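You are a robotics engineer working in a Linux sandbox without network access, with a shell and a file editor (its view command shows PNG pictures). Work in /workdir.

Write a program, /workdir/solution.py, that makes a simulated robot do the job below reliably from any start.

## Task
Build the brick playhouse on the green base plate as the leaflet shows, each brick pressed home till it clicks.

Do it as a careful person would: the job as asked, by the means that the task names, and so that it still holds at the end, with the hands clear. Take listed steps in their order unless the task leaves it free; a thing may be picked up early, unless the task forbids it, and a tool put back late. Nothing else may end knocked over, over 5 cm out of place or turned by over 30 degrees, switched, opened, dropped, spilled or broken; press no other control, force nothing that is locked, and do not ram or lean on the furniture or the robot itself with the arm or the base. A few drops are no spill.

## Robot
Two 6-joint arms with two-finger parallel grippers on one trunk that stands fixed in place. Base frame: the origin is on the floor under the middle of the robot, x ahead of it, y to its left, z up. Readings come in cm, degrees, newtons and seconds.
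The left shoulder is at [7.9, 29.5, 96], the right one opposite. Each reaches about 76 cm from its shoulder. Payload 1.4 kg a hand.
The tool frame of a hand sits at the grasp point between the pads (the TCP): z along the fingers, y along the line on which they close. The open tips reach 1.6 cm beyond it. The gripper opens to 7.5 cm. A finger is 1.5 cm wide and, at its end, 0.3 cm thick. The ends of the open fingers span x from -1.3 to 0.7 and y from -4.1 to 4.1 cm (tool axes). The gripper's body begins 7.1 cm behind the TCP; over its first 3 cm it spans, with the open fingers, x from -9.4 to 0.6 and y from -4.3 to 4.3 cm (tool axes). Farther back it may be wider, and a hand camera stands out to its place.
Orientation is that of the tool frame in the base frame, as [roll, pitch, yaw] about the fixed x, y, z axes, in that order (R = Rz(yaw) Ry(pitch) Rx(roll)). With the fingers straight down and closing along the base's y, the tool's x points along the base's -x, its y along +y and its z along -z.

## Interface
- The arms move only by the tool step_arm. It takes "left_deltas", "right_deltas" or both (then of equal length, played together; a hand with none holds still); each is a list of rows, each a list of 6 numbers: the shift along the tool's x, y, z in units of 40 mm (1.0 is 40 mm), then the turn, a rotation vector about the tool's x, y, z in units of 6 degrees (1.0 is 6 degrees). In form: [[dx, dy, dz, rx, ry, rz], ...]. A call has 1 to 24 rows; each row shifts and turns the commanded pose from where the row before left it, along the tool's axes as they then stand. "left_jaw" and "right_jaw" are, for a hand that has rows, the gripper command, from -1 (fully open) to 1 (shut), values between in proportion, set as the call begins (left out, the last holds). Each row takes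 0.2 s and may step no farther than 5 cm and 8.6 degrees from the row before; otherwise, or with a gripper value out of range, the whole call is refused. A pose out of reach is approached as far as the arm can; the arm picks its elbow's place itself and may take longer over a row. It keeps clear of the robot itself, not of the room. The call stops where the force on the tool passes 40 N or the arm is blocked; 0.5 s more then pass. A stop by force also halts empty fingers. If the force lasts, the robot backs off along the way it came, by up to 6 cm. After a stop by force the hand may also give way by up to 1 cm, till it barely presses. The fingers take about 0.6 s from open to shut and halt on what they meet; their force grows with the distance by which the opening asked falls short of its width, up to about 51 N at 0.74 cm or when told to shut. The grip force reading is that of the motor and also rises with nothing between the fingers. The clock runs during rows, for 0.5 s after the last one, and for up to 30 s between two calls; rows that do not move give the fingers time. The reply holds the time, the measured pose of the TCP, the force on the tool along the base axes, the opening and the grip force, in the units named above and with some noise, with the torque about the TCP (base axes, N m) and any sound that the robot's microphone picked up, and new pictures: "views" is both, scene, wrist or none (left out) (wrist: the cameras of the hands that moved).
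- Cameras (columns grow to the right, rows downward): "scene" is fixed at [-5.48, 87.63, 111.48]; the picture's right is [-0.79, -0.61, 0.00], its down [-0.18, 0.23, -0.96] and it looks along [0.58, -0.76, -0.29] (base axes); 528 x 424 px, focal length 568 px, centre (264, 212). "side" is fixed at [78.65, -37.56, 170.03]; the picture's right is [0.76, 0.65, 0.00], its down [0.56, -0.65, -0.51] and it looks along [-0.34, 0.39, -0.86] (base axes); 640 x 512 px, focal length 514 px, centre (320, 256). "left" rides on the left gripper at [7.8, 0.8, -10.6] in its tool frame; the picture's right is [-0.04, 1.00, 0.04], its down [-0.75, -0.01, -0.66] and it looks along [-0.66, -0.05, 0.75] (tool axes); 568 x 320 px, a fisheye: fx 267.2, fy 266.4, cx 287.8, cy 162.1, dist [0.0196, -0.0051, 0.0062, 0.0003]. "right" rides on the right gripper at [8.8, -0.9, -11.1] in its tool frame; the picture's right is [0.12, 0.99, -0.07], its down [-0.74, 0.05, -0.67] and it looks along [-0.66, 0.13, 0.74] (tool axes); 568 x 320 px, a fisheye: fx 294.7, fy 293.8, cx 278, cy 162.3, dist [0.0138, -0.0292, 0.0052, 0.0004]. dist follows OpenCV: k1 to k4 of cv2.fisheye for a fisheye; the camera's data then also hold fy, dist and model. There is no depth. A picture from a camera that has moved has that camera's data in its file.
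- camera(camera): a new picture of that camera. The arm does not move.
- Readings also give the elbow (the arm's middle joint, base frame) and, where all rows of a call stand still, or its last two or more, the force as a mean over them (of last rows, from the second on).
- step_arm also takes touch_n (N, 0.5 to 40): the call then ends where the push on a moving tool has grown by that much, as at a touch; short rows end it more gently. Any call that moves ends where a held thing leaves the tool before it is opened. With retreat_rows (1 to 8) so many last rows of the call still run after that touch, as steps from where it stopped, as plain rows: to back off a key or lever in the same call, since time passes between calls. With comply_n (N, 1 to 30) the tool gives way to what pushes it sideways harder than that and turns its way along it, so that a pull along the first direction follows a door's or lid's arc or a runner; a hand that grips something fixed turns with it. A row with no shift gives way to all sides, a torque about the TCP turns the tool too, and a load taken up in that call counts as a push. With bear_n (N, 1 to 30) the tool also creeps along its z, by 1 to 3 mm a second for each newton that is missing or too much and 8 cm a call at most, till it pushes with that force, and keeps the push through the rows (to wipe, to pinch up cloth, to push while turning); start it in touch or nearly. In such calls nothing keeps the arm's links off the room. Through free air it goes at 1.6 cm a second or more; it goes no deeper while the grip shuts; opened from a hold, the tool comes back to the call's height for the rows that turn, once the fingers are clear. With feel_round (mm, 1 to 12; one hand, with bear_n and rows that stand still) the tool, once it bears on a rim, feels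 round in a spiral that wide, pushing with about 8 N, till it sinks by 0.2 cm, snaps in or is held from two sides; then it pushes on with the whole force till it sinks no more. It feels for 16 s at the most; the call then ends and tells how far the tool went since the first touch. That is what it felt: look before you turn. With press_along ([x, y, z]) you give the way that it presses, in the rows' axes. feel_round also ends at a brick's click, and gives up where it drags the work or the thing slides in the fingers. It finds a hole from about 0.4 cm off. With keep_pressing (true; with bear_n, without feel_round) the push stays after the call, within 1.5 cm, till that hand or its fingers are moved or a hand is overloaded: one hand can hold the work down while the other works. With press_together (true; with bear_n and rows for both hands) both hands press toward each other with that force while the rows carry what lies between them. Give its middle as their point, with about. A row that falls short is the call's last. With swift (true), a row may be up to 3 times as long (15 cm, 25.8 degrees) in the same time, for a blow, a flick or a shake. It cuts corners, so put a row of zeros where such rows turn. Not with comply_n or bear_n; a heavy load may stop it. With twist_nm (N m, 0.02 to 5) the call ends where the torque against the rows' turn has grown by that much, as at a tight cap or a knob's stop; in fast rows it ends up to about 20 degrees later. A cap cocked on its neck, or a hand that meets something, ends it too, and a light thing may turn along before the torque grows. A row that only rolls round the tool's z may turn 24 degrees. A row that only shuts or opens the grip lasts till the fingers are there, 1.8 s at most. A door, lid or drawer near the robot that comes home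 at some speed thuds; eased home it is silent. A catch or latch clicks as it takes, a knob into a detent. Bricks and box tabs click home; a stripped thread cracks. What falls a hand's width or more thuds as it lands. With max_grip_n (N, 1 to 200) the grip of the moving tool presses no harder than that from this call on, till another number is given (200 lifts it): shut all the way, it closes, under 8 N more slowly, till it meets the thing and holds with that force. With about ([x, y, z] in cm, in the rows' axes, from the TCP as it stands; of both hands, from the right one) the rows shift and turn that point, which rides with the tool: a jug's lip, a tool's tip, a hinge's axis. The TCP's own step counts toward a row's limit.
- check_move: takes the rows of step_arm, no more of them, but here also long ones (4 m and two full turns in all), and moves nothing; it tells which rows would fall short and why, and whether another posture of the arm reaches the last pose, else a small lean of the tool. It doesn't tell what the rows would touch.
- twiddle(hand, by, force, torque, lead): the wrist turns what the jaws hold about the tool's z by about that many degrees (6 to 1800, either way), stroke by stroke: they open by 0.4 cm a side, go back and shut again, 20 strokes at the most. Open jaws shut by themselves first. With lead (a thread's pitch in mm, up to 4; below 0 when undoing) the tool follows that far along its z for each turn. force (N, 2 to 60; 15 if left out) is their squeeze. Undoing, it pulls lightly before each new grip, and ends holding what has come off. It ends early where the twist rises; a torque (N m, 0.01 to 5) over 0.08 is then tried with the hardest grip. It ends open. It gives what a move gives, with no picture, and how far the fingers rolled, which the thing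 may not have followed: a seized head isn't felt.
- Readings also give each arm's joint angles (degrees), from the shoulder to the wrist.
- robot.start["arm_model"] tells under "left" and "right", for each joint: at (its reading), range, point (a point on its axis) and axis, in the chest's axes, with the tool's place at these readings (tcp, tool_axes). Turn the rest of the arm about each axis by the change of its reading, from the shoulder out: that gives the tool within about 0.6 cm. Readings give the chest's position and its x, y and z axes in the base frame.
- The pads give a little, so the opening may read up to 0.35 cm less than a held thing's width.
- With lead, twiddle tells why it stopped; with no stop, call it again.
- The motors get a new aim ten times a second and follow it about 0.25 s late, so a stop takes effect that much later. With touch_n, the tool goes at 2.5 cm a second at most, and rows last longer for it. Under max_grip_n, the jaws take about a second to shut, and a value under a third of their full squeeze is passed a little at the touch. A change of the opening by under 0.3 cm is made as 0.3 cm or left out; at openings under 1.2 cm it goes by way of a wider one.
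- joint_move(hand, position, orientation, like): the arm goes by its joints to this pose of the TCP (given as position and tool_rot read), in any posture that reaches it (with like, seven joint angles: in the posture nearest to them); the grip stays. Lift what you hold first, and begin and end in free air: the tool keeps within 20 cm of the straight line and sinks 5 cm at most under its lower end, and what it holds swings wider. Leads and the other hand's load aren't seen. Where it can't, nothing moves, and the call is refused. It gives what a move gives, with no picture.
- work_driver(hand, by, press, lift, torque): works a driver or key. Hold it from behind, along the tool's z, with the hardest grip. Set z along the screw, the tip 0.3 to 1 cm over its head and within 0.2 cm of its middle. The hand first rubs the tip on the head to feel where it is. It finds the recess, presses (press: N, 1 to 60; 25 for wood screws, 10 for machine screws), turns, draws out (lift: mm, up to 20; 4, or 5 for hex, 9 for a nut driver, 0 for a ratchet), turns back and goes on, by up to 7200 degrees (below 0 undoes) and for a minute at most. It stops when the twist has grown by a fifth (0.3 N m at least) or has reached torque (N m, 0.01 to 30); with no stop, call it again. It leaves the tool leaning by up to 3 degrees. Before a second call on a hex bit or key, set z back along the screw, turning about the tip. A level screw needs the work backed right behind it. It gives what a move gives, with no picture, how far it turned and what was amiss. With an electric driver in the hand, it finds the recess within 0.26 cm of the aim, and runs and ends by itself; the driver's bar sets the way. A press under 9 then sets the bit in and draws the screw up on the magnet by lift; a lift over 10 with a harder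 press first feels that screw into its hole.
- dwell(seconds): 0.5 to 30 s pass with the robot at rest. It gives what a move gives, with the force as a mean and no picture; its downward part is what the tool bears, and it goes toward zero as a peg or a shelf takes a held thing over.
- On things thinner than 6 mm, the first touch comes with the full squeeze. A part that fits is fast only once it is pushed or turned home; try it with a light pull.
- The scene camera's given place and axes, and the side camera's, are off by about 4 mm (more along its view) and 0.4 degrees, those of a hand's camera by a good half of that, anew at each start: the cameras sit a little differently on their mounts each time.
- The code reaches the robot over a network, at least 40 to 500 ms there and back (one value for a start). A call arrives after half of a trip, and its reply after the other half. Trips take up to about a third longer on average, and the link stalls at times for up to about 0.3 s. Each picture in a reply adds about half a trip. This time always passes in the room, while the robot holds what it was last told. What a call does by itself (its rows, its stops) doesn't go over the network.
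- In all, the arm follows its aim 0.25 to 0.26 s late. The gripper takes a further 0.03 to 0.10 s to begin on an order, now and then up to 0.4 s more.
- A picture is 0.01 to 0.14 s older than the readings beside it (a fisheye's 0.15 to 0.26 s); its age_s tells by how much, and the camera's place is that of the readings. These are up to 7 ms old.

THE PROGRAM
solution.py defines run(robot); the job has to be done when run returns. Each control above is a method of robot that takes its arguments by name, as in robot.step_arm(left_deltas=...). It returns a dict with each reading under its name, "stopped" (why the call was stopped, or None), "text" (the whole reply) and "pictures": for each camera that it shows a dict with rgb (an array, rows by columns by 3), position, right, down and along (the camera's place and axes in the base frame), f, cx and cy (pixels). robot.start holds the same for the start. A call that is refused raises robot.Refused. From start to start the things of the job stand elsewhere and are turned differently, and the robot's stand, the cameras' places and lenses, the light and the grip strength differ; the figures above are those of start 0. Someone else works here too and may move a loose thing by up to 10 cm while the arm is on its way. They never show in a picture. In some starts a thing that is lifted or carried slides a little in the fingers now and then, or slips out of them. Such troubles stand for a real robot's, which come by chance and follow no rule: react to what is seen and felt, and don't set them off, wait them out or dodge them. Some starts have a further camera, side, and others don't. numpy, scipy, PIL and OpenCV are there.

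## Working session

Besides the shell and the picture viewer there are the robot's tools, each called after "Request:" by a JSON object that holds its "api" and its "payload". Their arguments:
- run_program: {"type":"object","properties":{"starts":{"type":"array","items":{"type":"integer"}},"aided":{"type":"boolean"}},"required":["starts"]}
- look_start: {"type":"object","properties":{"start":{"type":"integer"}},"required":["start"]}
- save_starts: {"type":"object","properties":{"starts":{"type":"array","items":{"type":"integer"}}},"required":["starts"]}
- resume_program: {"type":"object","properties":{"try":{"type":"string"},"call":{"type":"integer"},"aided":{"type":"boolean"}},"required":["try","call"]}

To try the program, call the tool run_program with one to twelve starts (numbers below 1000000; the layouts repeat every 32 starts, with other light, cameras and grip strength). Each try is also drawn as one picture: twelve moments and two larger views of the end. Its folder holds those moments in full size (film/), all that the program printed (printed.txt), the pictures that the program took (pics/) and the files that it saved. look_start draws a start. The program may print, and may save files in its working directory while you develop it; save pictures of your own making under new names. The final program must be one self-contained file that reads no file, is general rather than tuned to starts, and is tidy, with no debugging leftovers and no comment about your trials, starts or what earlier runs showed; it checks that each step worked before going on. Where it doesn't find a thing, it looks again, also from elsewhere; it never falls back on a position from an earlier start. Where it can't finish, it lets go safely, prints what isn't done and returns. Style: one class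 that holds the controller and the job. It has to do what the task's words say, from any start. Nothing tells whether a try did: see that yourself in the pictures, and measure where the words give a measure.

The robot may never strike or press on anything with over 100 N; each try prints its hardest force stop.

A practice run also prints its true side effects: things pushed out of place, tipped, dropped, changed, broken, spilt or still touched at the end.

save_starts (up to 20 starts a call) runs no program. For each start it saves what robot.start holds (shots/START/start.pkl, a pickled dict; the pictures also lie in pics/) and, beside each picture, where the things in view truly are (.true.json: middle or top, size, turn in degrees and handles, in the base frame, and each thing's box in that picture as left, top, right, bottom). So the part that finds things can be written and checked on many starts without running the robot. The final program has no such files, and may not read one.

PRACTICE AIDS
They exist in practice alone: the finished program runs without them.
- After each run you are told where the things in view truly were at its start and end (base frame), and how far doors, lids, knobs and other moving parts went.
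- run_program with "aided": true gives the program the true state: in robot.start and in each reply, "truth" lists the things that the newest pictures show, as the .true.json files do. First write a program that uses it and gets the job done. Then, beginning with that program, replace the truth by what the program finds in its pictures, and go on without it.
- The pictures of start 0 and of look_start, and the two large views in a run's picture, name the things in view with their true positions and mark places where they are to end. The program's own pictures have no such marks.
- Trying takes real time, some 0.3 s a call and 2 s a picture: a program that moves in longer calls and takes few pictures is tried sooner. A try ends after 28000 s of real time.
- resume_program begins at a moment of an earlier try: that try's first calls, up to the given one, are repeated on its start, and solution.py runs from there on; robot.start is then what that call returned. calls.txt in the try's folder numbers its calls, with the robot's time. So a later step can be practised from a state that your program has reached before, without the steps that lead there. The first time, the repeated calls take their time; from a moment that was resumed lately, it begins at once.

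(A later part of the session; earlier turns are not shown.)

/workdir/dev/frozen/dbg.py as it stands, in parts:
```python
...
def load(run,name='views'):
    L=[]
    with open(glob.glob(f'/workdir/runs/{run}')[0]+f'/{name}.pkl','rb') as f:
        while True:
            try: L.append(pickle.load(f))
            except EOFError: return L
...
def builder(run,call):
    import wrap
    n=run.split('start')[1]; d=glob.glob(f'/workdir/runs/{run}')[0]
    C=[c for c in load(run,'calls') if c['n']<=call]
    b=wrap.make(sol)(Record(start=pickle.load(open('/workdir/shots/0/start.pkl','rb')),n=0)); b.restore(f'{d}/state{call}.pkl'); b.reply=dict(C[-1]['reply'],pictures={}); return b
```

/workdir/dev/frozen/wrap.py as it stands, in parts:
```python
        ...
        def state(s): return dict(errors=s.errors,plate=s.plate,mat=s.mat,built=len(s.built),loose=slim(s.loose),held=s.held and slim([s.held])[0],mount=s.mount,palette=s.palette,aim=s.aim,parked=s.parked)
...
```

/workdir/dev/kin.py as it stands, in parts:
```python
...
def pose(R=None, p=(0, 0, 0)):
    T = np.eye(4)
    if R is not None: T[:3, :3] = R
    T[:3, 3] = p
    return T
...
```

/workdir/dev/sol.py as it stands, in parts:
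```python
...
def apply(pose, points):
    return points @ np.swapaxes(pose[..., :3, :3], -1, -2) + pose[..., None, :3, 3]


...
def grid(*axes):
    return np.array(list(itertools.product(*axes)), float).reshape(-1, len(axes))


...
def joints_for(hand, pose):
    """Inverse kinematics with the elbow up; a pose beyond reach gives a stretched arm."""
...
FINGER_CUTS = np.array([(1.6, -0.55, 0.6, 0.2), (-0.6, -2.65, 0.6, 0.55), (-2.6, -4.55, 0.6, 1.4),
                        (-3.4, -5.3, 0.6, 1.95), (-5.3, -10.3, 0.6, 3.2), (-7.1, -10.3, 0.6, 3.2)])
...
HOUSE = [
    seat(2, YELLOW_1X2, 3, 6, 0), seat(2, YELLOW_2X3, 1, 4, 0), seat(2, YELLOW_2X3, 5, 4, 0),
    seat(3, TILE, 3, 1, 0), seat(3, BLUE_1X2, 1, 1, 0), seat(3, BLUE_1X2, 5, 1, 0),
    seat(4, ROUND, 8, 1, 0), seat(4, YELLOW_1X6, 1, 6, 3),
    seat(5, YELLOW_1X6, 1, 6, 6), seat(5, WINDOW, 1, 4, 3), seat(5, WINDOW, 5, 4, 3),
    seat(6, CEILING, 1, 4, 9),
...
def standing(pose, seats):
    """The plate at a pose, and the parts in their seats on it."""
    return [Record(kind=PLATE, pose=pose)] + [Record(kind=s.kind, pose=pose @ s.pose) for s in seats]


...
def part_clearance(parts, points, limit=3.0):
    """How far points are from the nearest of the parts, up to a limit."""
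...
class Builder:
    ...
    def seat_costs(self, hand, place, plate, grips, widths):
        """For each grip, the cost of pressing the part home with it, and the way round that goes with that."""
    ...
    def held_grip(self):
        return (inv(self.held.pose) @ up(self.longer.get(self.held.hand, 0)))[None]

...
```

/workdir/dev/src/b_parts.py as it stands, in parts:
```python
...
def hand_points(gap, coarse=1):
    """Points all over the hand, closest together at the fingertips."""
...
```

```bash
cd /workdir
cd dev; python - <<'EOF'
from dbg import *
import re
def dense(gap):
    P=[]
    for z in np.arange(1.6,-5,-.1):
        lo,hi,t=(np.interp(-z,-FINGER_CUTS[:,0],FINGER_CUTS[:,n]) for n in (1,2,3)); P.append(grid((lo,hi),(gap/2,gap/2+t,-gap/2,-gap/2-t),[z]))
    return np.vstack(P)
for r in sorted(glob.glob('/workdir/runs/02[45]*')):
    r=r.split('/')[-1]; T=open(f'/workdir/runs/{r}/log.txt').read(); o=[]
    for f in sorted(glob.glob(f'/workdir/runs/{r}/state[0-9]*.pkl')):
        d=pickle.load(open(f,'rb'))
        if d['built'] in (9,10) and d['held']:
            b=builder(r,int(re.findall(r'state(\d+)',f)[0])); pl=HOUSE[d['built']]; h=b.held
            c,w=b.seat_costs(h.hand,pl,b.plate,b.held_grip(),h.width); G=pl.pose@w[0]@b.held_grip()[0]; H=standing(np.eye(4),[p for p in b.built[7:]])
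            a=part_clearance(H,apply(G,hand_points(round(h.width+.6,1)))).min(); dd=part_clearance(H,apply(G,dense(h.width))); 
            if dd.min()<.35: o.append('%d w%.1f %.2f/%.2f z%.1f'%(d['built'],h.width,a,dd.min(),dense(h.width)[dd.argmin(),2]))
    if o: print(r,o)
for r,pat in (('025_start130',"can't take"),('025_start154','body'),('024_start99','body'),('025_start156','reach'),('025_start136','reach'),('022_start3','body')):
    for c in [c for c in load(r,'calls') if pat in c['reply']['text'] and not c['ok']][:3]:
        h=c['hand']; R=c['reading']; print(r,c['n'],h[0],R[:3,3].round(1),'x',R[:3,0].round(1),'z',R[:3,2].round(1),'q',joints_for(h,R).round(),'last aim q',joints_for(h,c['aims'][-1]).round(),len(c['aims']),re.findall(r'rows? [\d, to-]+\(',c['reply']['text']))
EOF
./pv 025_start147:80,81,82,85,86,87 after; grep -B1 "base plate is not" ../runs/025*/log.txt | grep -o "start[0-9]*\|\[[0-9]*|[0-9]*\]" | tr '\n' ' '
```

```text
025_start130 243 l [46.5 -8.9 80.6] x [-0.4 -0.9  0. ] z [ 0.1 -0.  -1. ] q [ 40.  78.  18.  79.  91. 106.] last aim q [ 39.  82.  16.  79.  91. 105.] 12 ['row 1 (']
025_start130 244 l [47.  -8.7 80.8] x [-0.4 -0.9  0. ] z [ 0.1 -0.  -1. ] q [ 39.  80.  14.  81.  91. 106.] last aim q [ 38.  83.  14.  79.  92. 104.] 12 ['row 2 (']
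025_start130 245 l [47.5 -8.3 81. ] x [-0.4 -0.9  0. ] z [ 0.1 -0.1 -1. ] q [ 38.  80.  14.  81.  90. 105.] last aim q [ 37.  83.  14.  79.  92. 103.] 12 ['row 2 (']
025_start154 312 l [ 20.6 -13.6  77.4] x [ 0.4  0.6 -0.7] z [-0.4 -0.6 -0.7] q [ 61.  41. 108.   2.  50. -50.] last aim q [ 61.  43. 108.   2.  50. -51.] 1 ['row 1 (']
025_start154 552 r [ 20.2 -33.3  81.8] x [-0.6  0.4  0.6] z [-0.4  0.5 -0.8] q [-28.  34. 122.  61.  78.   6.] last aim q [-29.  35. 123.  60.  79.   5.] 16 ['row 15 (']
025_start154 557 r [ 20.3 -33.4  82.4] x [-0.6  0.5  0.6] z [-0.4  0.5 -0.8] q [-28.  33. 122.  63.  79.   6.] last aim q [-29.  35. 123.  60.  79.   5.] 24 ['row 23 (']
024_start99 300 l [22.  32.6 82.3] x [-1.  -0.2  0.1] z [-0. -0. -1.] q [-11.   2. 143.  39.  88.   0.] last aim q [-10.   1. 145.  37.  88.   0.] 14 ['row 13 (']
024_start99 336 l [22.1 32.6 82.4] x [-1.  -0.2  0.1] z [-0. -0. -1.] q [-11.   2. 142.  39.  88.   0.] last aim q [-10.   1. 144.  37.  88.  -0.] 13 ['row 12 (']
025_start136 649 l [42.  -3.8 87.4] x [ 0.   1.  -0.1] z [ 0.  -0.1 -1. ] q [ 46.  68.  23.  86.  87. -45.] last aim q [ 46.  72.  14.  91.  87. -45.] 11 ['row 12 (']
022_start3 248 r [ 20.6 -45.8  78.9] x [ 0.7  0.8 -0. ] z [ 0.  -0.1 -1. ] q [-58.   5. 148.  22.  90.  73.] last aim q [-58.   5. 150.  22.  90.  73.] 1 ['row 2 (']
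022_start3 249 r [ 20.5 -45.6  78.9] x [ 0.7  0.8 -0. ] z [ 0.  -0.1 -1. ] q [-58.   5. 148.  23.  90.  73.] last aim q [-58.   1. 148.  27.  90.  73.] 2 ['row 1 (']
022_start3 250 r [ 20.5 -45.6  78.9] x [ 0.7  0.8 -0. ] z [ 0.  -0.1 -1. ] q [-58.   5. 148.  23.  90.  73.] last aim q [-58.   1. 148.  27.  90.  73.] 2 ['row 1 (']
start128 [646|214] start128 start128 [776|252] start128 start129 [496|141] start129 start130 [481|155] start130 start130 [686|216] start130 start146 [502|139] start146 start156 [391|112] start156 
```

View /workdir/v/a.png

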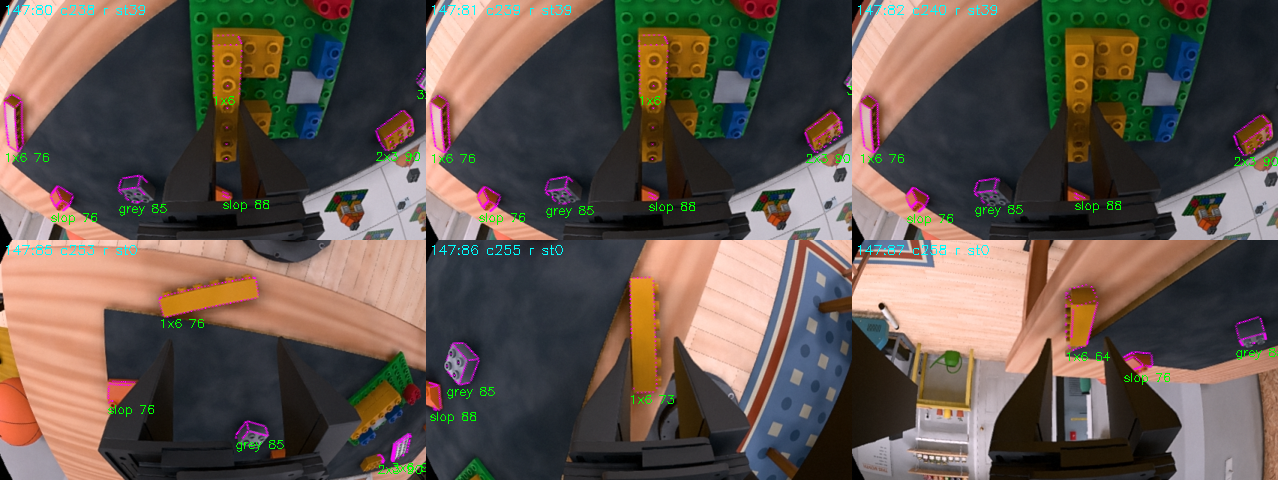

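```bash
cd /workdir && ls && ls dev dev/src && wc -l dev/src/*.py && cat dev/src/o_build.py
```

```text
dev
hops
lg
pics
runs
shots
sm
solution.py
start0
v
dev:
__pycache__
cal.pkl
cal1.py
cl
dbg.py
e1.py
ed.py
fing.py
frozen
go.sh
kin.py
lab.py
lab2.py
lab3.py
mk.sh
pv
resume.txt
sheet.py
sol.py
src
t1.py
tbias.py
theld.py
tplan.py
tsite.py
tsurvey.py
vis0.py
wrap.py

dev/src:
__pycache__
a_geom.py
b_parts.py
c_vision.py
d_find.py
e_bricks.py
f_plan.py
g_grips.py
k_moves.py
l_look.py
m_plan.py
n_hands.py
o_build.py
p_site.py
q_job.py
   192 dev/src/a_geom.py
   149 dev/src/b_parts.py
   208 dev/src/c_vision.py
   110 dev/src/d_find.py
   210 dev/src/e_bricks.py
    66 dev/src/f_plan.py
   131 dev/src/g_grips.py
   128 dev/src/k_moves.py
   158 dev/src/l_look.py
    89 dev/src/m_plan.py
   151 dev/src/n_hands.py
   139 dev/src/o_build.py
    99 dev/src/p_site.py
   111 dev/src/q_job.py
  1941 total

    # ------------------------------------------------------------ pressing a brick home

    def sight_seat(self, seat_pose, loaded=True):
        """From one picture of both the held part and the house: the tool's goal, and how far the part is from it."""
        view = self.picture(self.held.hand, loaded)
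        self.check_grip(view)
        tool = self.tool(view.hand)
        goal = self.sight_house(view) @ seat_pose @ inv(self.held.pose) @ inv(view.tool) @ tool
        miss, ray = ((tool - goal) @ self.held.pose)[:3, 3], (view.pose - view.tool @ self.held.pose)[:3, 3]
        # A picture tells least along its rays; for a part that rests on the studs, their height makes up for that.
        aside = miss - ray * np.clip(miss[2] - LEAD_IN, -0.35, 0.25) / ray[2]
        return Record(seat=seat_pose, goal=goal, miss=miss, aside=aside * (1, 1, 0), twist=step_of(tool @ inv(goal))[3:])

    def sight_house(self, view):
        """The plate's pose in a picture that has to show it."""
        if not view.plate_studs:
            self.plate_lost = True
            raise RuntimeError('the base plate is not where it was')
        return view.pose @ view.plate

    def approach(self, place, way_round):
        """Brings the held brick over its seat, a little away from the bricks beside that."""
        hand, seat_pose = self.held.hand, place.pose @ way_round
        if place.kind is SLOPE:
            seat_pose = seat_pose @ turn(Y, -0.4)       # the low end first, as no fingertip can press there
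        beside = [other for other in self.built if other.pose[2, 3] == place.pose[2, 3] and (
            np.abs(other.pose - place.pose)[:2, 3] < (other.kind.size + place.kind.size)[:2] / 2 + 0.1).all()]
        away = sum(np.sign((place.pose - other.pose)[0, 3]) for other in beside) * self.plate[:3, 0]
        wall = max([other.kind.size[2] for other in beside], default=0)
        self.attempt = Record(hand=hand, pose=self.plate @ seat_pose @ inv(self.held.pose))
        self.travel(hand, shift(0.3 * away + (wall + 2.2) * Z) @ self.attempt.pose)
        for _ in range(3):
            seen = self.sight_seat(seat_pose, loaded=False)
            if norm(seen.miss[:2]) > 2.5 or norm(seen.twist) > 15:
                raise RuntimeError(f'the {place.kind.name} is not over its seat')
            self.settle(hand, shift(0.3 * away + (wall + 1) * Z) @ seen.goal, 0.12, 0.3)
            if norm(seen.miss[:2] - 0.3 * away[:2]) < 0.8 and norm(seen.twist) < 3:
                break
        return seen, away, wall

    def land(self, seen, away, wall):
        """Sets the held brick on its studs, by sight and in small hops. Tells whether it has come down on them."""
        hand = self.held.hand
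        self.touches, self.sounds, self.presses = self.touches + 1, [], 0
        rest, stuck = self.leading(hand, shift(-0.04 * away + 0.2 * Z) @ seen.goal), 0
        for hop in range(20):
            way = [up(1.2) @ rest] * (hop > 0) + [up(0.4) @ rest, rest]
            if wall and seen.miss[2] > max(wall - 0.4, 0.5):
                way = [shift(0.3 * away + z * Z) @ rest for z in (wall + 0.9, max(wall - 1, 0.3))] + way[-2:]
            self.touch_down(hand, way)
            seen, last = self.sight_seat(seen.seat), seen
            stuck = stuck + 1 if hop and norm(seen.aside - last.aside) < 0.025 and norm(seen.aside) < 0.3 else 0
            if 'click' in self.sounds or seen.miss[2] < 0.6 and self.press_in_hand(seen, stuck):
                return True
            pivot, gain = (rest @ self.held.pose)[:3, 3], 0.6 if hop else 0.85
            rest = shift(pivot - gain * seen.aside - 0.03 * away) @ turn(-0.6 * seen.twist) @ shift(-pivot) @ rest
        return seen.miss[2] < 0.6 and stuck > 0

    def touch_down(self, hand, way):
        """Leads the held part down through poses, then rubs it lightly on what it meets."""
        readings, point = reading_for(hand, np.array(way), self.errors[hand]), self.held.pose[:3, 3]
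        forces = np.vstack([-1.0 * Z, ring(0.8, -1.5, 6), -3.5 * Z])
        self.play(hand, [*readings, *(pushing_aim(hand, readings[-1], point, force) for force in forces)],
                  stride=0.8, pause=1, views='wrist')

    def press_in_hand(self, seen, stuck):
        """Presses the held brick down if the studs seem to have caught it. Tells whether it may be let go."""
        held, off = self.held, norm(seen.aside) - 0.04 * stuck
        if self.held_low():
            # Pressed home, it would leave the fingertips jammed between itself and the next studs.
            return off < 0.05 and self.push(held.hand, up(LEAD_IN) @ seen.goal, held.pose[:3, 3], -5 * Z, stride=0.6)
        if off > 0.1:
            return False
        self.push(held.hand, seen.goal, held.pose[:3, 3], -min(20 + 3 * stuck, 29) * Z, stride=0.8, pause=1, views='wrist')
        return 'click' in self.sounds or stuck > 1 or self.sight_seat(seen.seat).miss[2] < seen.miss[2] - 0.13

    def held_low(self):
        return apply(self.held_grip()[0], FINGER_RIM)[:, 2].min() < STUD_HEIGHT + 0.1 or self.held.kind.size[2] == FLAT

    def clicked(self):
        return self.sounds.count('click') > self.sounds.count('pop')

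    def best_press(self, point):
        """The best way to set the shut fingertips on a point of the house: hand, pose and the tip's point."""
        yaws, pitches = grid(range(0, 360, 90), range(-30, 31, 5)).T
        axes, options = self.plate @ turn(Z, yaws) @ FINGERS_DOWN @ turn(Y, pitches), []
        for hand in SIDE:
            tips = np.outer(np.clip(-axes[:, 2, 0] / 0.1, -1, 1), 0.55 * X) + (TIP + self.longer.get(hand, 0)) * Z
            poses = shift(point - apply(axes, tips[:, None])[:, 0]) @ axes
            near = (poses[:, :3, 1] @ self.tool(hand)[:3, 1] > 0.9) & (norm((poses - self.tool(hand))[:, :3, 3]) < 8)
            costs = self.costs(hand, up(1) @ poses) + self.costs(hand, up(3) @ poses) + np.abs(pitches) / 12
            costs += yaws % 180 / 90 + 2 * ~near
            best = costs.argmin()
            options.append(Record(hand=hand, pose=poses[best], tip=tips[best], near=near[best], cost=costs[best]))
        return min(options, key=lambda option: option.cost)

    def off_seat(self, view, place):
        """How far a picture shows the last brick to be from its seat, or None if it is not there."""
        plate = self.sight_house(view)
        evidence = colours_in(view, self.palette[view.hand])[place.kind.colour] * view.open
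        others = standing(plate, self.built[:-1])[1:]
        for part in others:
            evidence[silhouette(view, part) & (evidence > 0) & (part.kind.colour == place.kind.colour)] = 0
        part = fitted(view, place.kind, plate @ place.pose, np.eye(4), (0.3, 0.3, 0.3, 3, 3, 3), evidence, others)
        return (part.pose - plate @ place.pose)[:3, 3] if part and part.score > 0.4 else None

    def press_home(self, place):
        """Takes the next step in pressing a brick that has been let go on its studs. Tells whether it is home.

        It is pressed with the shut fingertips, which leaves it free to sit level, and harder each time.
        """
        kind, view = place.kind, self.picture(self.working)
        plate = self.sight_house(view)
        if self.clicked():
            return True
        along = (0, 0, 0.25, -0.25, 0, 0)[self.presses] * kind.size[0] * (kind is not SLOPE)
        press = self.attempt = self.best_press((plate @ place.pose @ shift(along, 0, kind.hull.corners[:, 2].max()))[:3, 3])
        hand = press.hand
        if not press.near:
            self.travel(hand, up(3) @ press.pose, FULL_GAP)
            return False
        off = self.off_seat(view, place)
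        if off is not None and self.presses == 5 and norm(off[:2]) < 0.15 and off[2] < 0.12:
            return True
        if off is None or self.presses == 5 or norm(off[:2]) > 0.4:
            self.built.pop()
            self.miss((plate @ place.pose)[:3, 3])
            self.scan(view)
            raise RuntimeError(f'the {kind.name} has not clicked')
        studs = min(kind.size[:2].prod() / PITCH ** 2, 10)
        force = min((11 + 1.9 * studs) * 1.3 ** max(self.presses - self.sounds.count('pop'), 0), 42)
        self.follow(hand, [up(2) @ press.pose], gap=0, pause=1)
        self.settle(hand, up(1.2) @ press.pose, 0.15, 0.5)
        self.touches, self.presses = self.touches + 1, self.presses + 1
        self.push(hand, self.leading(hand, press.pose), press.tip, np.outer((0, -2, -force, -force, -force, 0), Z), stride=1)
        self.follow(hand, [up(3) @ press.pose], stride=1.5)
        self.play(hand, [], gap=FULL_GAP, pause=3, views='wrist')
        return False
```

```bash
cd /workdir && cat dev/src/q_job.py dev/src/k_moves.py
```

```text
    # ------------------------------------------------------------ the job

    def fetch(self, place):
        """Picks up the brick that is best for a seat, or else moves something that is in the way."""
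        parts = self.find(place.kind)
        on_plate = [part for part in parts if part_clearance(self.house()[:1], middle_of(part) * (1, 1, 0)
                                                             + self.plate[2, 3] * Z) < 0.5]
        parts = on_plate or parts
        outlooks = [self.outlook(place, self.plate, part) for part in parts]
        costs = [self.best_grip(part, outlook.onward).cost for part, outlook in zip(parts, outlooks)]
        part, outlook = parts[np.argmin(costs)], outlooks[np.argmin(costs)]
        if min(costs) < DEAD_END:
            return self.pick_up(part, outlook.onward)
        if self.look_closer(part):
            return None
        point = middle_of(part) if outlook.from_stop.min() < DEAD_END else (self.plate @ place.pose)[:3, 3]
        for other in sorted(self.loose, key=lambda other: part_clearance([other], point, 20)):
            if other is not part and norm(middle_of(other) - point) < 14:
                if self.best_grip(other).cost < DEAD_END:
                    self.keep_free = [Record(kind=PLATE, pose=shift(*point[:2], self.plate[2, 3]))]
                    return self.move_aside(other, self.plate)
        raise RuntimeError(f'there is no way to bring the {place.kind.name} to its seat')

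    def set_on(self, place):
        """Sets the held brick on its seat and lets go, or else puts it down for a better grip."""
        held, self.keep_free = self.held, []
        cost, way_round = self.seat_costs(held.hand, place, self.plate, self.held_grip(), held.width)
        stop = self.best_stop(self.outlook(place, self.plate))
        if not held.square or min(stop.cost + 1, DEAD_END) < cost[0]:
            self.put_down(stop)
            return
        over_seat, landed = self.approach(place, way_round[0]), True
        try:
            landed = self.land(*over_seat)
        except RuntimeError as trouble:
            print(f'step {place.step}: {trouble}; letting go, as the studs may hold the brick')
        if not landed:
            raise RuntimeError(f'the {place.kind.name} does not go onto its studs')
        self.built.append(place)
        self.play(held.hand, [up(0.1) @ self.reading(held.hand)], stride=2)
        self.let_go(held.hand, held.width + (0.2 if self.held_low() else 0.7))

    def next_brick(self, place):
        """Takes the next step in filling a seat. Tells whether its brick is home."""
        if self.built and self.built[-1] is place:
            return self.press_home(place)
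        if not self.held:
            self.fetch(place)
        elif self.held.kind is place.kind:
            self.set_on(place)
        else:
            self.put_by(self.plate)
        return False

    def persist(self, name, step, *arguments):
        """Repeats a step till it tells that it is done, and puts things right where it goes wrong."""
        self.failed, troubled = [], False
        for _ in range(40):
            try:
                if troubled:
                    self.recover()
                troubled = False
                if step(*arguments):
                    return
            except (RuntimeError, self.robot.Refused) as trouble:
                print(f'{name}: {trouble}; trying again')
                troubled = True
        raise LookupError(f'{name} could not be done')

    def recover(self):
        """Notes where a step went wrong, draws the hand back, and makes sure of what it holds and of the plate."""
        hand, attempt, self.attempt, self.site = self.working, self.attempt, None, None
        self.failed += [attempt] * bool(attempt)
        if self.held and self.gap(hand) < self.held.width - 0.9:
            self.held = None
            self.miss(self.tool(hand)[:3, 3])
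        if attempt and self.clearance(apply(self.tool(hand), hand_points(round(self.gap(hand)), 2))).min() < 1:
            self.rise(hand, 3)
        if self.plate_lost:
            self.find_plate()

    def withdraw(self):
        """Takes the next step in getting both hands empty and clear of the work. Tells whether they are."""
        if self.held:
            self.put_by(self.plate)
        for hand in sorted(SIDE, key=lambda hand: hand != self.working):
            self.park(hand)
        return True

    def build(self):
        done = 0
        try:
            self.persist('making room', self.withdraw)
            self.persist('looking round', self.survey)
            self.persist('step 1', self.set_plate)
            for place in HOUSE:
                self.persist(f'step {place.step}', self.next_brick, place)
                done += 1
            print('The playhouse is built.')
        except LookupError as trouble:
            left = ', '.join(f'{place.kind.name} (step {place.step})' for place in HOUSE[done:])
            print(f'Giving up, as {trouble}. Not pressed home: {left}.')
        try:
            self.persist('getting the hands clear', self.withdraw)
        except LookupError as trouble:
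            print(f'Stopping here, as {trouble}.')


def run(robot):
    Builder(robot).build()


# ---------------------------------------------------------------- the controller and the job

PARKED = {hand: shift(24, 50 * side, 101) @ turn(Z, 45 * side) @ FINGERS_DOWN for hand, side in SIDE.items()}
STILL = [0.0] * 6
SURE = 0.72                                      # the score above which a brick is taken as found


class Builder:
    """Finds the bricks with the hands' cameras and presses them onto the plate in the leaflet's order.

    A step that went wrong raises RuntimeError; whoever can try it another way catches that.
    """

    def __init__(self, robot):
        self.robot, self.reply, self.sounds = robot, robot.start, []
        self.aim = {hand: self.reading(hand) for hand in SIDE}
        self.mount = {hand: inv(self.reading(hand)) @ self.camera_reading(hand) for hand in SIDE}
        self.errors = {hand: np.zeros(len(ERROR_SPREAD)) for hand in SIDE}
        self.sightings, self.palette, self.parked = [], {}, set()
        self.plate = self.mat = self.held = None
        self.built, self.loose, self.doubts = [], [], []
        self.area = self.searched = None
        self.yaws = itertools.cycle((0, 50, -50, 20, 85, -85, -20))
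        self.longer, self.keep_free, self.touches = {}, [], 0
        self.site, self.plate_lost, self.working = None, False, None
        self.attempt, self.failed, self.presses = None, [], 0

    # ------------------------------------------------------------ readings

    def reading(self, hand):
        pose = shift(self.reply[hand + '_position'])
        pose[:3, :3] = Rotation.from_euler('xyz', self.reply[hand + '_tool_rot'], degrees=True).as_matrix()
        return pose

    def camera_reading(self, hand):
        lens = self.reply['pictures'][hand]
        pose = shift(lens['position'])
        pose[:3, :3] = Rotation.from_matrix(np.transpose([lens['right'], lens['down'], lens['along']])).as_matrix()
        return pose

    def tool(self, hand):
        return true_pose(hand, self.reading(hand), self.errors[hand])

    def gap(self, hand):
        return self.reply[hand + '_finger_gap']

    def open_gap(self, hand):
        return None if self.held and self.held.hand == hand else FULL_GAP

    def house(self):
        return [] if self.plate is None else standing(self.plate, self.built)

    def carried(self):
        held = self.held
        return [Record(kind=held.kind, pose=self.tool(held.hand) @ held.pose)] if held else []

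    # ------------------------------------------------------------ moving

    def play(self, hand, aims, stride=4.0, gap=None, pause=0, **options):
        """Leads the commanded pose through the aims. Tells whether the arm went all the way."""
        rows = rows_through([self.aim[hand], *aims], stride) + [STILL] * pause
        if gap is not None:
            options[hand + '_jaw'] = float(np.clip(1 - 2 * gap / FULL_GAP, -1, 1))
        self.parked.discard(hand)
        for first in range(0, len(rows), 24):
            self.reply = self.robot.step_arm(**{hand + '_deltas': rows[first:first + 24]}, **options)
            self.sounds += re.findall('click|pop', str(self.reply.get('heard')))
            if self.reply['stopped'] or 'out of reach' in self.reply['text']:
                self.aim[hand] = self.reading(hand)
                return False
        self.aim[hand] = aims[-1] if len(aims) else self.aim[hand]
        return True

    def follow(self, hand, poses, **options):
        """Moves the tool through true poses."""
        if not self.play(hand, reading_for(hand, np.array(poses), self.errors[hand]), **options):
            raise RuntimeError(f'the {hand} arm was stopped: {self.reply["stopped"] or "out of reach"}')

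    def settle(self, hand, goal, aside=0.06, upward=0.15):
        """Corrects the aim, against the joints' friction and sag, till the tool is at the goal."""
        wanted = reading_for(hand, goal, self.errors[hand])
        for _ in range(7):
            miss = (wanted - self.reading(hand))[:3] @ (0, 0, TIP, 1)
            if norm(miss[:2]) < aside and abs(miss[2]) < upward:
                break
            joints = joints_for(hand, np.array([self.aim[hand], wanted, self.reading(hand)]))
            aim = tool_pose(hand, joints[0] + 0.85 * (joints[1] - joints[2]))
            if norm((aim - wanted)[:3, 3]) > 2 or not self.play(hand, [aim], stride=0.3):
                break

    def push(self, hand, poses, point, forces, **options):
        """Has the tool, held at about each true pose, push with each force in turn at a point of its own."""
        readings = reading_for(hand, poses, self.errors[hand]).reshape(-1, 4, 4)
        return self.play(hand, [pushing_aim(hand, reading, point, force)
                                for reading in readings for force in np.atleast_2d(forces)], **options)

    def clearance(self, points):
        return np.minimum(room_clearance(self.mat, points), part_clearance(self.house() + self.loose, points))

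    def travel(self, hand, goal, gap=None):
        """Goes to a pose by the shortest way that keeps the hand and its load well clear of things."""
        if goal is not PARKED[hand]:
            self.park(OTHER[hand])
            self.working = hand
        points = hand_points(round(max(gap or 0, self.gap(hand))), 2)
        if self.held and self.held.hand == hand:
            points = np.vstack([points, apply(self.held.pose, self.held.kind.edges[::3, 0])])
        best = None
        for path in routes(hand, self.reading(hand), reading_for(hand, goal, self.errors[hand])):
            room = np.full(len(path), 3.0)
            if self.mat:
                room = self.clearance(apply(true_pose(hand, path, self.errors[hand]), points)).min(axis=1)
            cost = (norm(np.diff(path[:, :3, 3], axis=0)).sum() + 10 * (np.maximum(2.5 - room, 0) ** 2).sum()
                    + 1000 * max(min(room[0], room[-1], 1.2) - room.min(), 0))
            if best is None or cost < best.cost:
                best = Record(cost=cost, path=path, room=room)
            if room.min() > 2.5:
                break
        if best.room.min() < min(best.room[0], best.room[-1], 0.5) - 0.3:
            raise RuntimeError(f'there is no clear way for the {hand} arm')
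        self.follow(hand, true_pose(hand, best.path[1:], self.errors[hand]), gap=gap)

    def park(self, hand):
        if hand not in self.parked:
            self.travel(hand, PARKED[hand])
            self.parked.add(hand)
```

```bash
cd /workdir && cat dev/src/n_hands.py dev/src/m_plan.py
```

```text
    # ------------------------------------------------------------ picking up and putting down

    def see_again(self, part, hand):
        """The part as a new picture shows it."""
        view, point = self.picture(hand), middle_of(part)
        part.detail = 0
        self.scan(view)
        self.loose = [other for other in self.loose if other is not part]
        near = [other for other in self.loose if other.kind is part.kind and norm(middle_of(other) - point) < 3]
        if not near:
            self.miss(point)
            raise RuntimeError(f'the {part.kind.name} is not where it was')
        return min(near, key=lambda other: norm(middle_of(other) - point))

    def hover(self, hand, pose, part, gap):
        """Goes to a pose over a part, or as far from it as the hand's camera needs to show all of the part."""
        back, higher = grid(sorted(range(-6, 9), key=abs), (0, 2, 4, 6)).T
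        poses = shift(np.outer(back, unit(pose[:3, 0] * (1, 1, 0)))) @ up(higher + 0.2 * np.abs(back)) @ pose
        cameras, points = poses @ self.mount[hand], apply(part.pose, part.kind.edges[:, 0])
        seen = apply(inv(cameras), points)
        costs = np.maximum((-seen[..., 1] / seen[..., 2]).max(axis=1) - 0.48, 0) + np.hypot(back, 1.5 * higher) / 100
        costs += [behind(BEAM, points, eye, 0.2).mean() for eye in cameras[:, :3, 3]]
        room = self.clearance(apply(poses, hand_points(round(gap), 2))).min(axis=1)
        costs += 2 * ((self.costs(hand, poses) >= NEVER) | (room < min(room[0], 1.2)))
        self.travel(hand, poses[costs.argmin()], gap)

    def pick_up(self, part, onward):
        """Hovers over a part, looks, and takes it once the picture agrees with the plan."""
        grip = None
        for looks in range(5):
            grip, last = self.best_grip(part, onward, grip), grip
            if grip.cost > NEVER / 2:
                raise RuntimeError(f'there is no way to grip the {part.kind.name}')
            hand, gap = grip.hand, min(grip.span + np.clip(0.3 + grip.room, 0.7, 1.8), FULL_GAP)
            top = apply(part.pose, part.kind.hull.corners)[:, 2].max() - apply(grip.pose, FINGER_RIM)[:, 2].min()
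            over, above = (shift(way_out(grip.pose) * (top + more)) @ grip.pose for more in (2.2, 0.6))
            self.attempt = grip
            if last and last.hand == hand and alike(last.pose, grip.pose):
                break
            self.hover(hand, over, part, gap)
            part = self.see_again(part, hand)
        else:
            raise RuntimeError(f'the pictures of the {part.kind.name} do not agree')
        self.follow(hand, [over, above], stride=1.2, gap=gap)
        self.settle(hand, above, 0.1, 0.4)
        self.lower(hand, part, grip.pose)
        self.play(hand, [], gap=0, pause=3)
        if not grip.width - 0.58 < self.gap(hand) < grip.span + 0.3:
            self.let_go(hand, gap)
            raise RuntimeError(f'the fingers did not close on the {part.kind.name} as they should')
        self.loose = [other for other in self.loose if other is not part]
        self.held = Record(hand=hand, kind=part.kind, width=grip.width, doubt=0.15, score=0.8,
                           square=grip.span == grip.width and self.gap(hand) < grip.width,
                           pose=between_pads(part.kind, inv(self.tool(hand)) @ part.pose))
        self.rise(hand, 3)
        self.check_grip(self.picture(hand))

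    def leading(self, hand, goal):
        """The aim for a short move to a goal: it keeps the lead that the present aim has on the reading."""
        joints = joints_for(hand, np.array([self.aim[hand], reading_for(hand, goal, self.errors[hand]), self.reading(hand)]))
        return true_pose(hand, tool_pose(hand, joints[0] + joints[1] - joints[2]), self.errors[hand])

    def lower(self, hand, part, goal):
        """Brings the open fingers down round a part; where height matters, they first feel for the ground.

        To close on a brick's studs and hollow underside, they have to stay on the ground.
        """
        corners = apply(part.pose, part.kind.body.corners)[:, 2]
        spare = apply(goal @ up(self.longer.get(hand, 0)), FINGER_RIM)[:, 2].min() - np.sort(corners)[:4].mean()
        if not askew(part) and (spare < 0.3 or spare < 0.9 and part.level and hand not in self.longer):
            self.push(hand, up(-spare - 0.4) @ goal, TIP * Z, -3.5 * Z, stride=0.8, pause=1)
            early = self.tool(hand)[2, 3] - goal[2, 3] + spare
            if -0.9 < early < 0.55:
                goal = up(early) @ goal
                self.longer[hand] = self.longer.get(hand, 0) + early
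            if spare < 0.3 and abs(goal[:3, 1] @ part.pose[:3, 2]) > 0.7:
                self.settle(hand, up(-spare - 0.1) @ goal, 0.3, 0.3)
                return
            self.follow(hand, [goal], stride=1)
        else:
            self.follow(hand, [self.leading(hand, goal)], stride=0.8)
        self.settle(hand, goal, 0.25, 0.08 if spare < 0.3 else 0.2)

    def rise(self, hand, height, **options):
        tool = self.tool(hand)
        goal = reading_for(hand, shift(height * way_out(tool)) @ tool, self.errors[hand])
        self.follow(hand, [true_pose(hand, raised(hand, goal, 0, 0), self.errors[hand])], stride=1.2, **options)

    def let_go(self, hand, gap):
        self.play(hand, [], gap=gap, pause=2)
        self.held = None
        self.rise(hand, 4.5)

    def check_grip(self, view):
        """Sees how the held part now sits between the fingers."""
        held = self.held
        if self.gap(held.hand) < held.width - 0.9:
            raise RuntimeError(f'the {held.kind.name} has slipped out')
        found = fit_held(view, held, self.palette[held.hand], standing(view.pose @ view.plate, self.built))
        if found.score > 0.45:
            held.pose, held.doubt = found.pose, 0.08
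        held.score = max(found.score, 0.75)

    def held_grip(self):
        return (inv(self.held.pose) @ up(self.longer.get(self.held.hand, 0)))[None]

    def best_stop(self, outlook):
        """The best place to put the held part down, how it is tipped there, and what it costs from here on."""
        tips, tipping = set_down(self.held.kind, outlook.rests, self.held_grip() @ up(-0.4))
        stops = outlook.spots @ outlook.rests
        poses = stops @ tips[:, 0] @ self.held_grip()
        costs = self.costs(self.held.hand, poses) + tipping[:, 0]
        usable = costs < NEVER
        ground = Record(pose=up(-0.4) @ self.mat.pose, half=self.mat.half)
        costs[usable] += tightness(elbow_room(ground, self.house() + self.loose, poses[usable],
                                              np.full(usable.sum(), self.held.width + 1)))
        # The outlook leaves out what stands round a stop, so the best ones are looked at one by one.
        hoped, best = costs + outlook.from_stop, None
        for spot, rest in zip(*np.unravel_index(np.argsort(hoped, axis=None)[:60], hoped.shape)):
            if best and hoped[spot, rest] > best.cost - 0.3:
                break
            part = Record(kind=self.held.kind, pose=stops[spot, rest], tip=tips[rest, 0])
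            part.cost = costs[spot, rest] + REGRIP + min(self.best_grip(part, outlook.onward).cost, DEAD_END)
            best = part if not best or part.cost < best.cost else best
        return best

    def put_down(self, stop):
        """Sets the held part on the mat, by touch, and lets go."""
        held, pose = self.held, stop.pose @ stop.tip
        self.attempt = Record(hand=held.hand, pose=pose @ inv(held.pose))
        self.travel(held.hand, up(3) @ self.attempt.pose)
        view = self.picture(held.hand)
        self.check_grip(view)
        self.scan(view)
        if part_clearance(self.loose + self.house(), apply(pose, held.kind.edges[:, 0])).min() < 0:
            raise RuntimeError(f'something lies where the {held.kind.name} was to be put')
        self.push(held.hand, up(-0.3) @ pose @ inv(held.pose), TIP * Z, -2.5 * Z, stride=0.7, pause=1)
        self.follow(held.hand, [up(0.1) @ self.tool(held.hand)])
        self.loose.append(Record(kind=held.kind, pose=stop.pose, level=True, score=0.8, detail=0))
        self.let_go(held.hand, min(held.width + 1.6, FULL_GAP))

    def move_aside(self, part, site):
        """Puts a loose brick on a free place from which it can later be brought to the plate at its site."""
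        place = next(place for place in HOUSE[::-1] if place.kind is part.kind)
        self.pick_up(part, self.outlook(place, site, part).by_stop)
        self.put_by(site)

    def put_by(self, site):
        place = next(place for place in HOUSE[::-1] if place.kind is self.held.kind)
        self.put_down(self.best_stop(self.outlook(place, site)))

    # ------------------------------------------------------------ planning

    def costs(self, hand, poses):
        """What speaks against each pose of a hand; also, that something has gone wrong there before."""
        failures = sum(alike(attempt.pose, poses) for attempt in self.failed if attempt.hand == hand)
        return hand_costs(hand, self.errors[hand], self.mat, poses) + REGRIP * failures

    def seat_costs(self, hand, place, plate, grips, widths):
        """For each grip, the cost of pressing the part home with it, and the way round that goes with that."""
        turns = turn(Z, np.arange(0, 360, 360 / place.kind.symmetry))
        poses = (plate @ place.pose @ turns)[:, None] @ grips
        costs = (self.costs(hand, poses) + self.costs(hand, up(3) @ poses)) + NEVER * ~fit_to_press(place.kind, grips)
        costs += ((180 - lean(grips)) / 24) ** 4
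        usable = costs < NEVER
        beside = [p for p in self.built if p.pose[2, 3] + p.kind.size[2] > place.pose[2, 3] + 0.1]
        room = elbow_room(self.mat, standing(plate, beside)[1:] + self.loose, poses[usable],
                          np.broadcast_to(widths, usable.shape)[usable])
        costs[usable] += tightness(room)
        return costs.min(axis=0), turns[costs.argmin(axis=0)]

    def free_spots(self, corners, leaving):
        """Poses on the mat where a part with these corners lies clear: some handy for either arm, some for both."""
        depth, width = self.mat.half - 2
        spots = apply(self.mat.pose, grid(np.arange(-depth, depth, 1.5), np.arange(-width, width, 1.5), [0]))
        left, right = (np.abs(norm((spots - SHOULDER[hand])[:, :2]) - 36) for hand in SIDE)
        parts = [part for part in self.house() + self.loose if part is not leaving]
        foot = grid(*(np.linspace(-half, half, int(half) + 3) for half in np.abs(corners).max(axis=0)[:2]), [0.5])
        found = []
        for yaw in range(0, 180, 20):
            points, chosen = spots[:, None] + apply(turn(Z, yaw), foot), []
            room = np.min([part_clearance(parts, points, 6), part_clearance(self.keep_free, points, 7.5) - 1.5,
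                           -3 * off_mat(self.mat, points)], axis=(0, 2))
            for away in (left, right, np.maximum(left, right)) * 3:
                cost = (away / 10) ** 2 + 6 * np.exp(-room / 1.5) + NEVER * (room < 0.9)
                cost += 3 * sum(norm(spots - spot) < 4 for spot in chosen)
                if cost.min() < NEVER:
                    chosen.append(spots[cost.argmin()])
            found += [shift(spot) @ turn(Z, yaw + more) for spot in chosen for more in (0, 180)]
        if not found:
            raise RuntimeError('there is no free place on the mat')
        return np.array(found)

    def outlook(self, place, plate, part=None):
        """What is still to be paid on the way to a seat: from each grip, and from each place to put the part by."""
        kind, grips = place.kind, GRIPS[place.kind.name]
        upright = lean((part or self.carried()[0]).pose) < 45
        downs = [-Z] if upright else [-Z] + [side * down for down in (X, Y) for side in (1, -1)
                                             if kind.shape != 'slope' or side * down[0] >= 0]
        rests = np.array([resting(kind, down) for down in downs])
        tips, tipping = set_down(kind, rests, grips.poses)
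        rest, grip = np.nonzero(tipping < NEVER)
        spots = self.free_spots(np.vstack(apply(rests, kind.body.corners)), part)[:, None]
        putting, taking, direct = {}, {}, {}
        for hand in SIDE:
            costs = np.full((len(spots), *tipping.shape), NEVER)
            costs[:, rest, grip] = self.costs(hand, spots @ (rests[rest] @ tips[rest, grip] @ grips.poses[grip]))
            putting[hand] = costs + tipping
            taking[hand] = costs + NEVER * tipping + grips.costs + flat_view(rests[:, None] @ grips.poses)
            direct[hand] = self.seat_costs(hand, place, plate, grips.poses, grips.widths)[0]
        onward = direct
        for _ in range(5):
            from_stop = REGRIP + np.min([taking[hand] + onward[hand] for hand in SIDE], axis=(0, 3), initial=DEAD_END)
            by_stop = {hand: (putting[hand] + from_stop[..., None]).min(axis=(0, 1)) for hand in SIDE}
            onward = {hand: np.minimum(direct[hand], by_stop[hand]) for hand in SIDE}
        return Record(onward=onward, by_stop=by_stop, spots=spots, rests=rests, from_stop=from_stop)

    def best_grip(self, part, onward=None, last=None):
        """The best way to pick a part up, given what each grip costs from there on; last is kept if nearly as good.

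        Where no grip is in reach, the fingers may come at a skew and turn the part as they close.
        """
        grips, options = GRIPS[part.kind.name], []
        others = [other for other in self.house() + self.loose if other is not part]
        tips = apply(part.pose @ grips.poses, TIP * Z[None])[:, 0]
        for skew, hand in itertools.product((0, 20, -20, 40, -40), SIDE):
            if len(options) > 1 and min(option.cost for option in options) < DEAD_END / 3 + (skew / 8) ** 2:
                break
            poses = shift(tips) @ turn(Z, skew) @ shift(-tips) @ part.pose @ grips.poses
            spans = (grips.widths + 2 * abs(np.sin(np.radians(skew)))) / np.cos(np.radians(skew))
            costs = np.maximum(self.costs(hand, poses), self.costs(hand, up(3) @ poses)) + grips.costs + (skew / 8) ** 2
            costs += flat_view(poses) + (onward[hand] if onward else 0)
            room, usable = np.zeros(len(costs)), costs < NEVER
            room[usable] = elbow_room(ground_under(self.mat, part), others, poses[usable], spans[usable])
            costs += tightness(room) - (alike(last.pose, poses) if last and last.hand == hand else 0)
            index = costs.argmin()
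            options.append(Record(hand=hand, cost=costs[index], width=grips.widths[index], span=spans[index],
                                  room=room[index], pose=poses[index] @ up(-self.longer.get(hand, 0))))
        return min(options, key=lambda option: option.cost)
```

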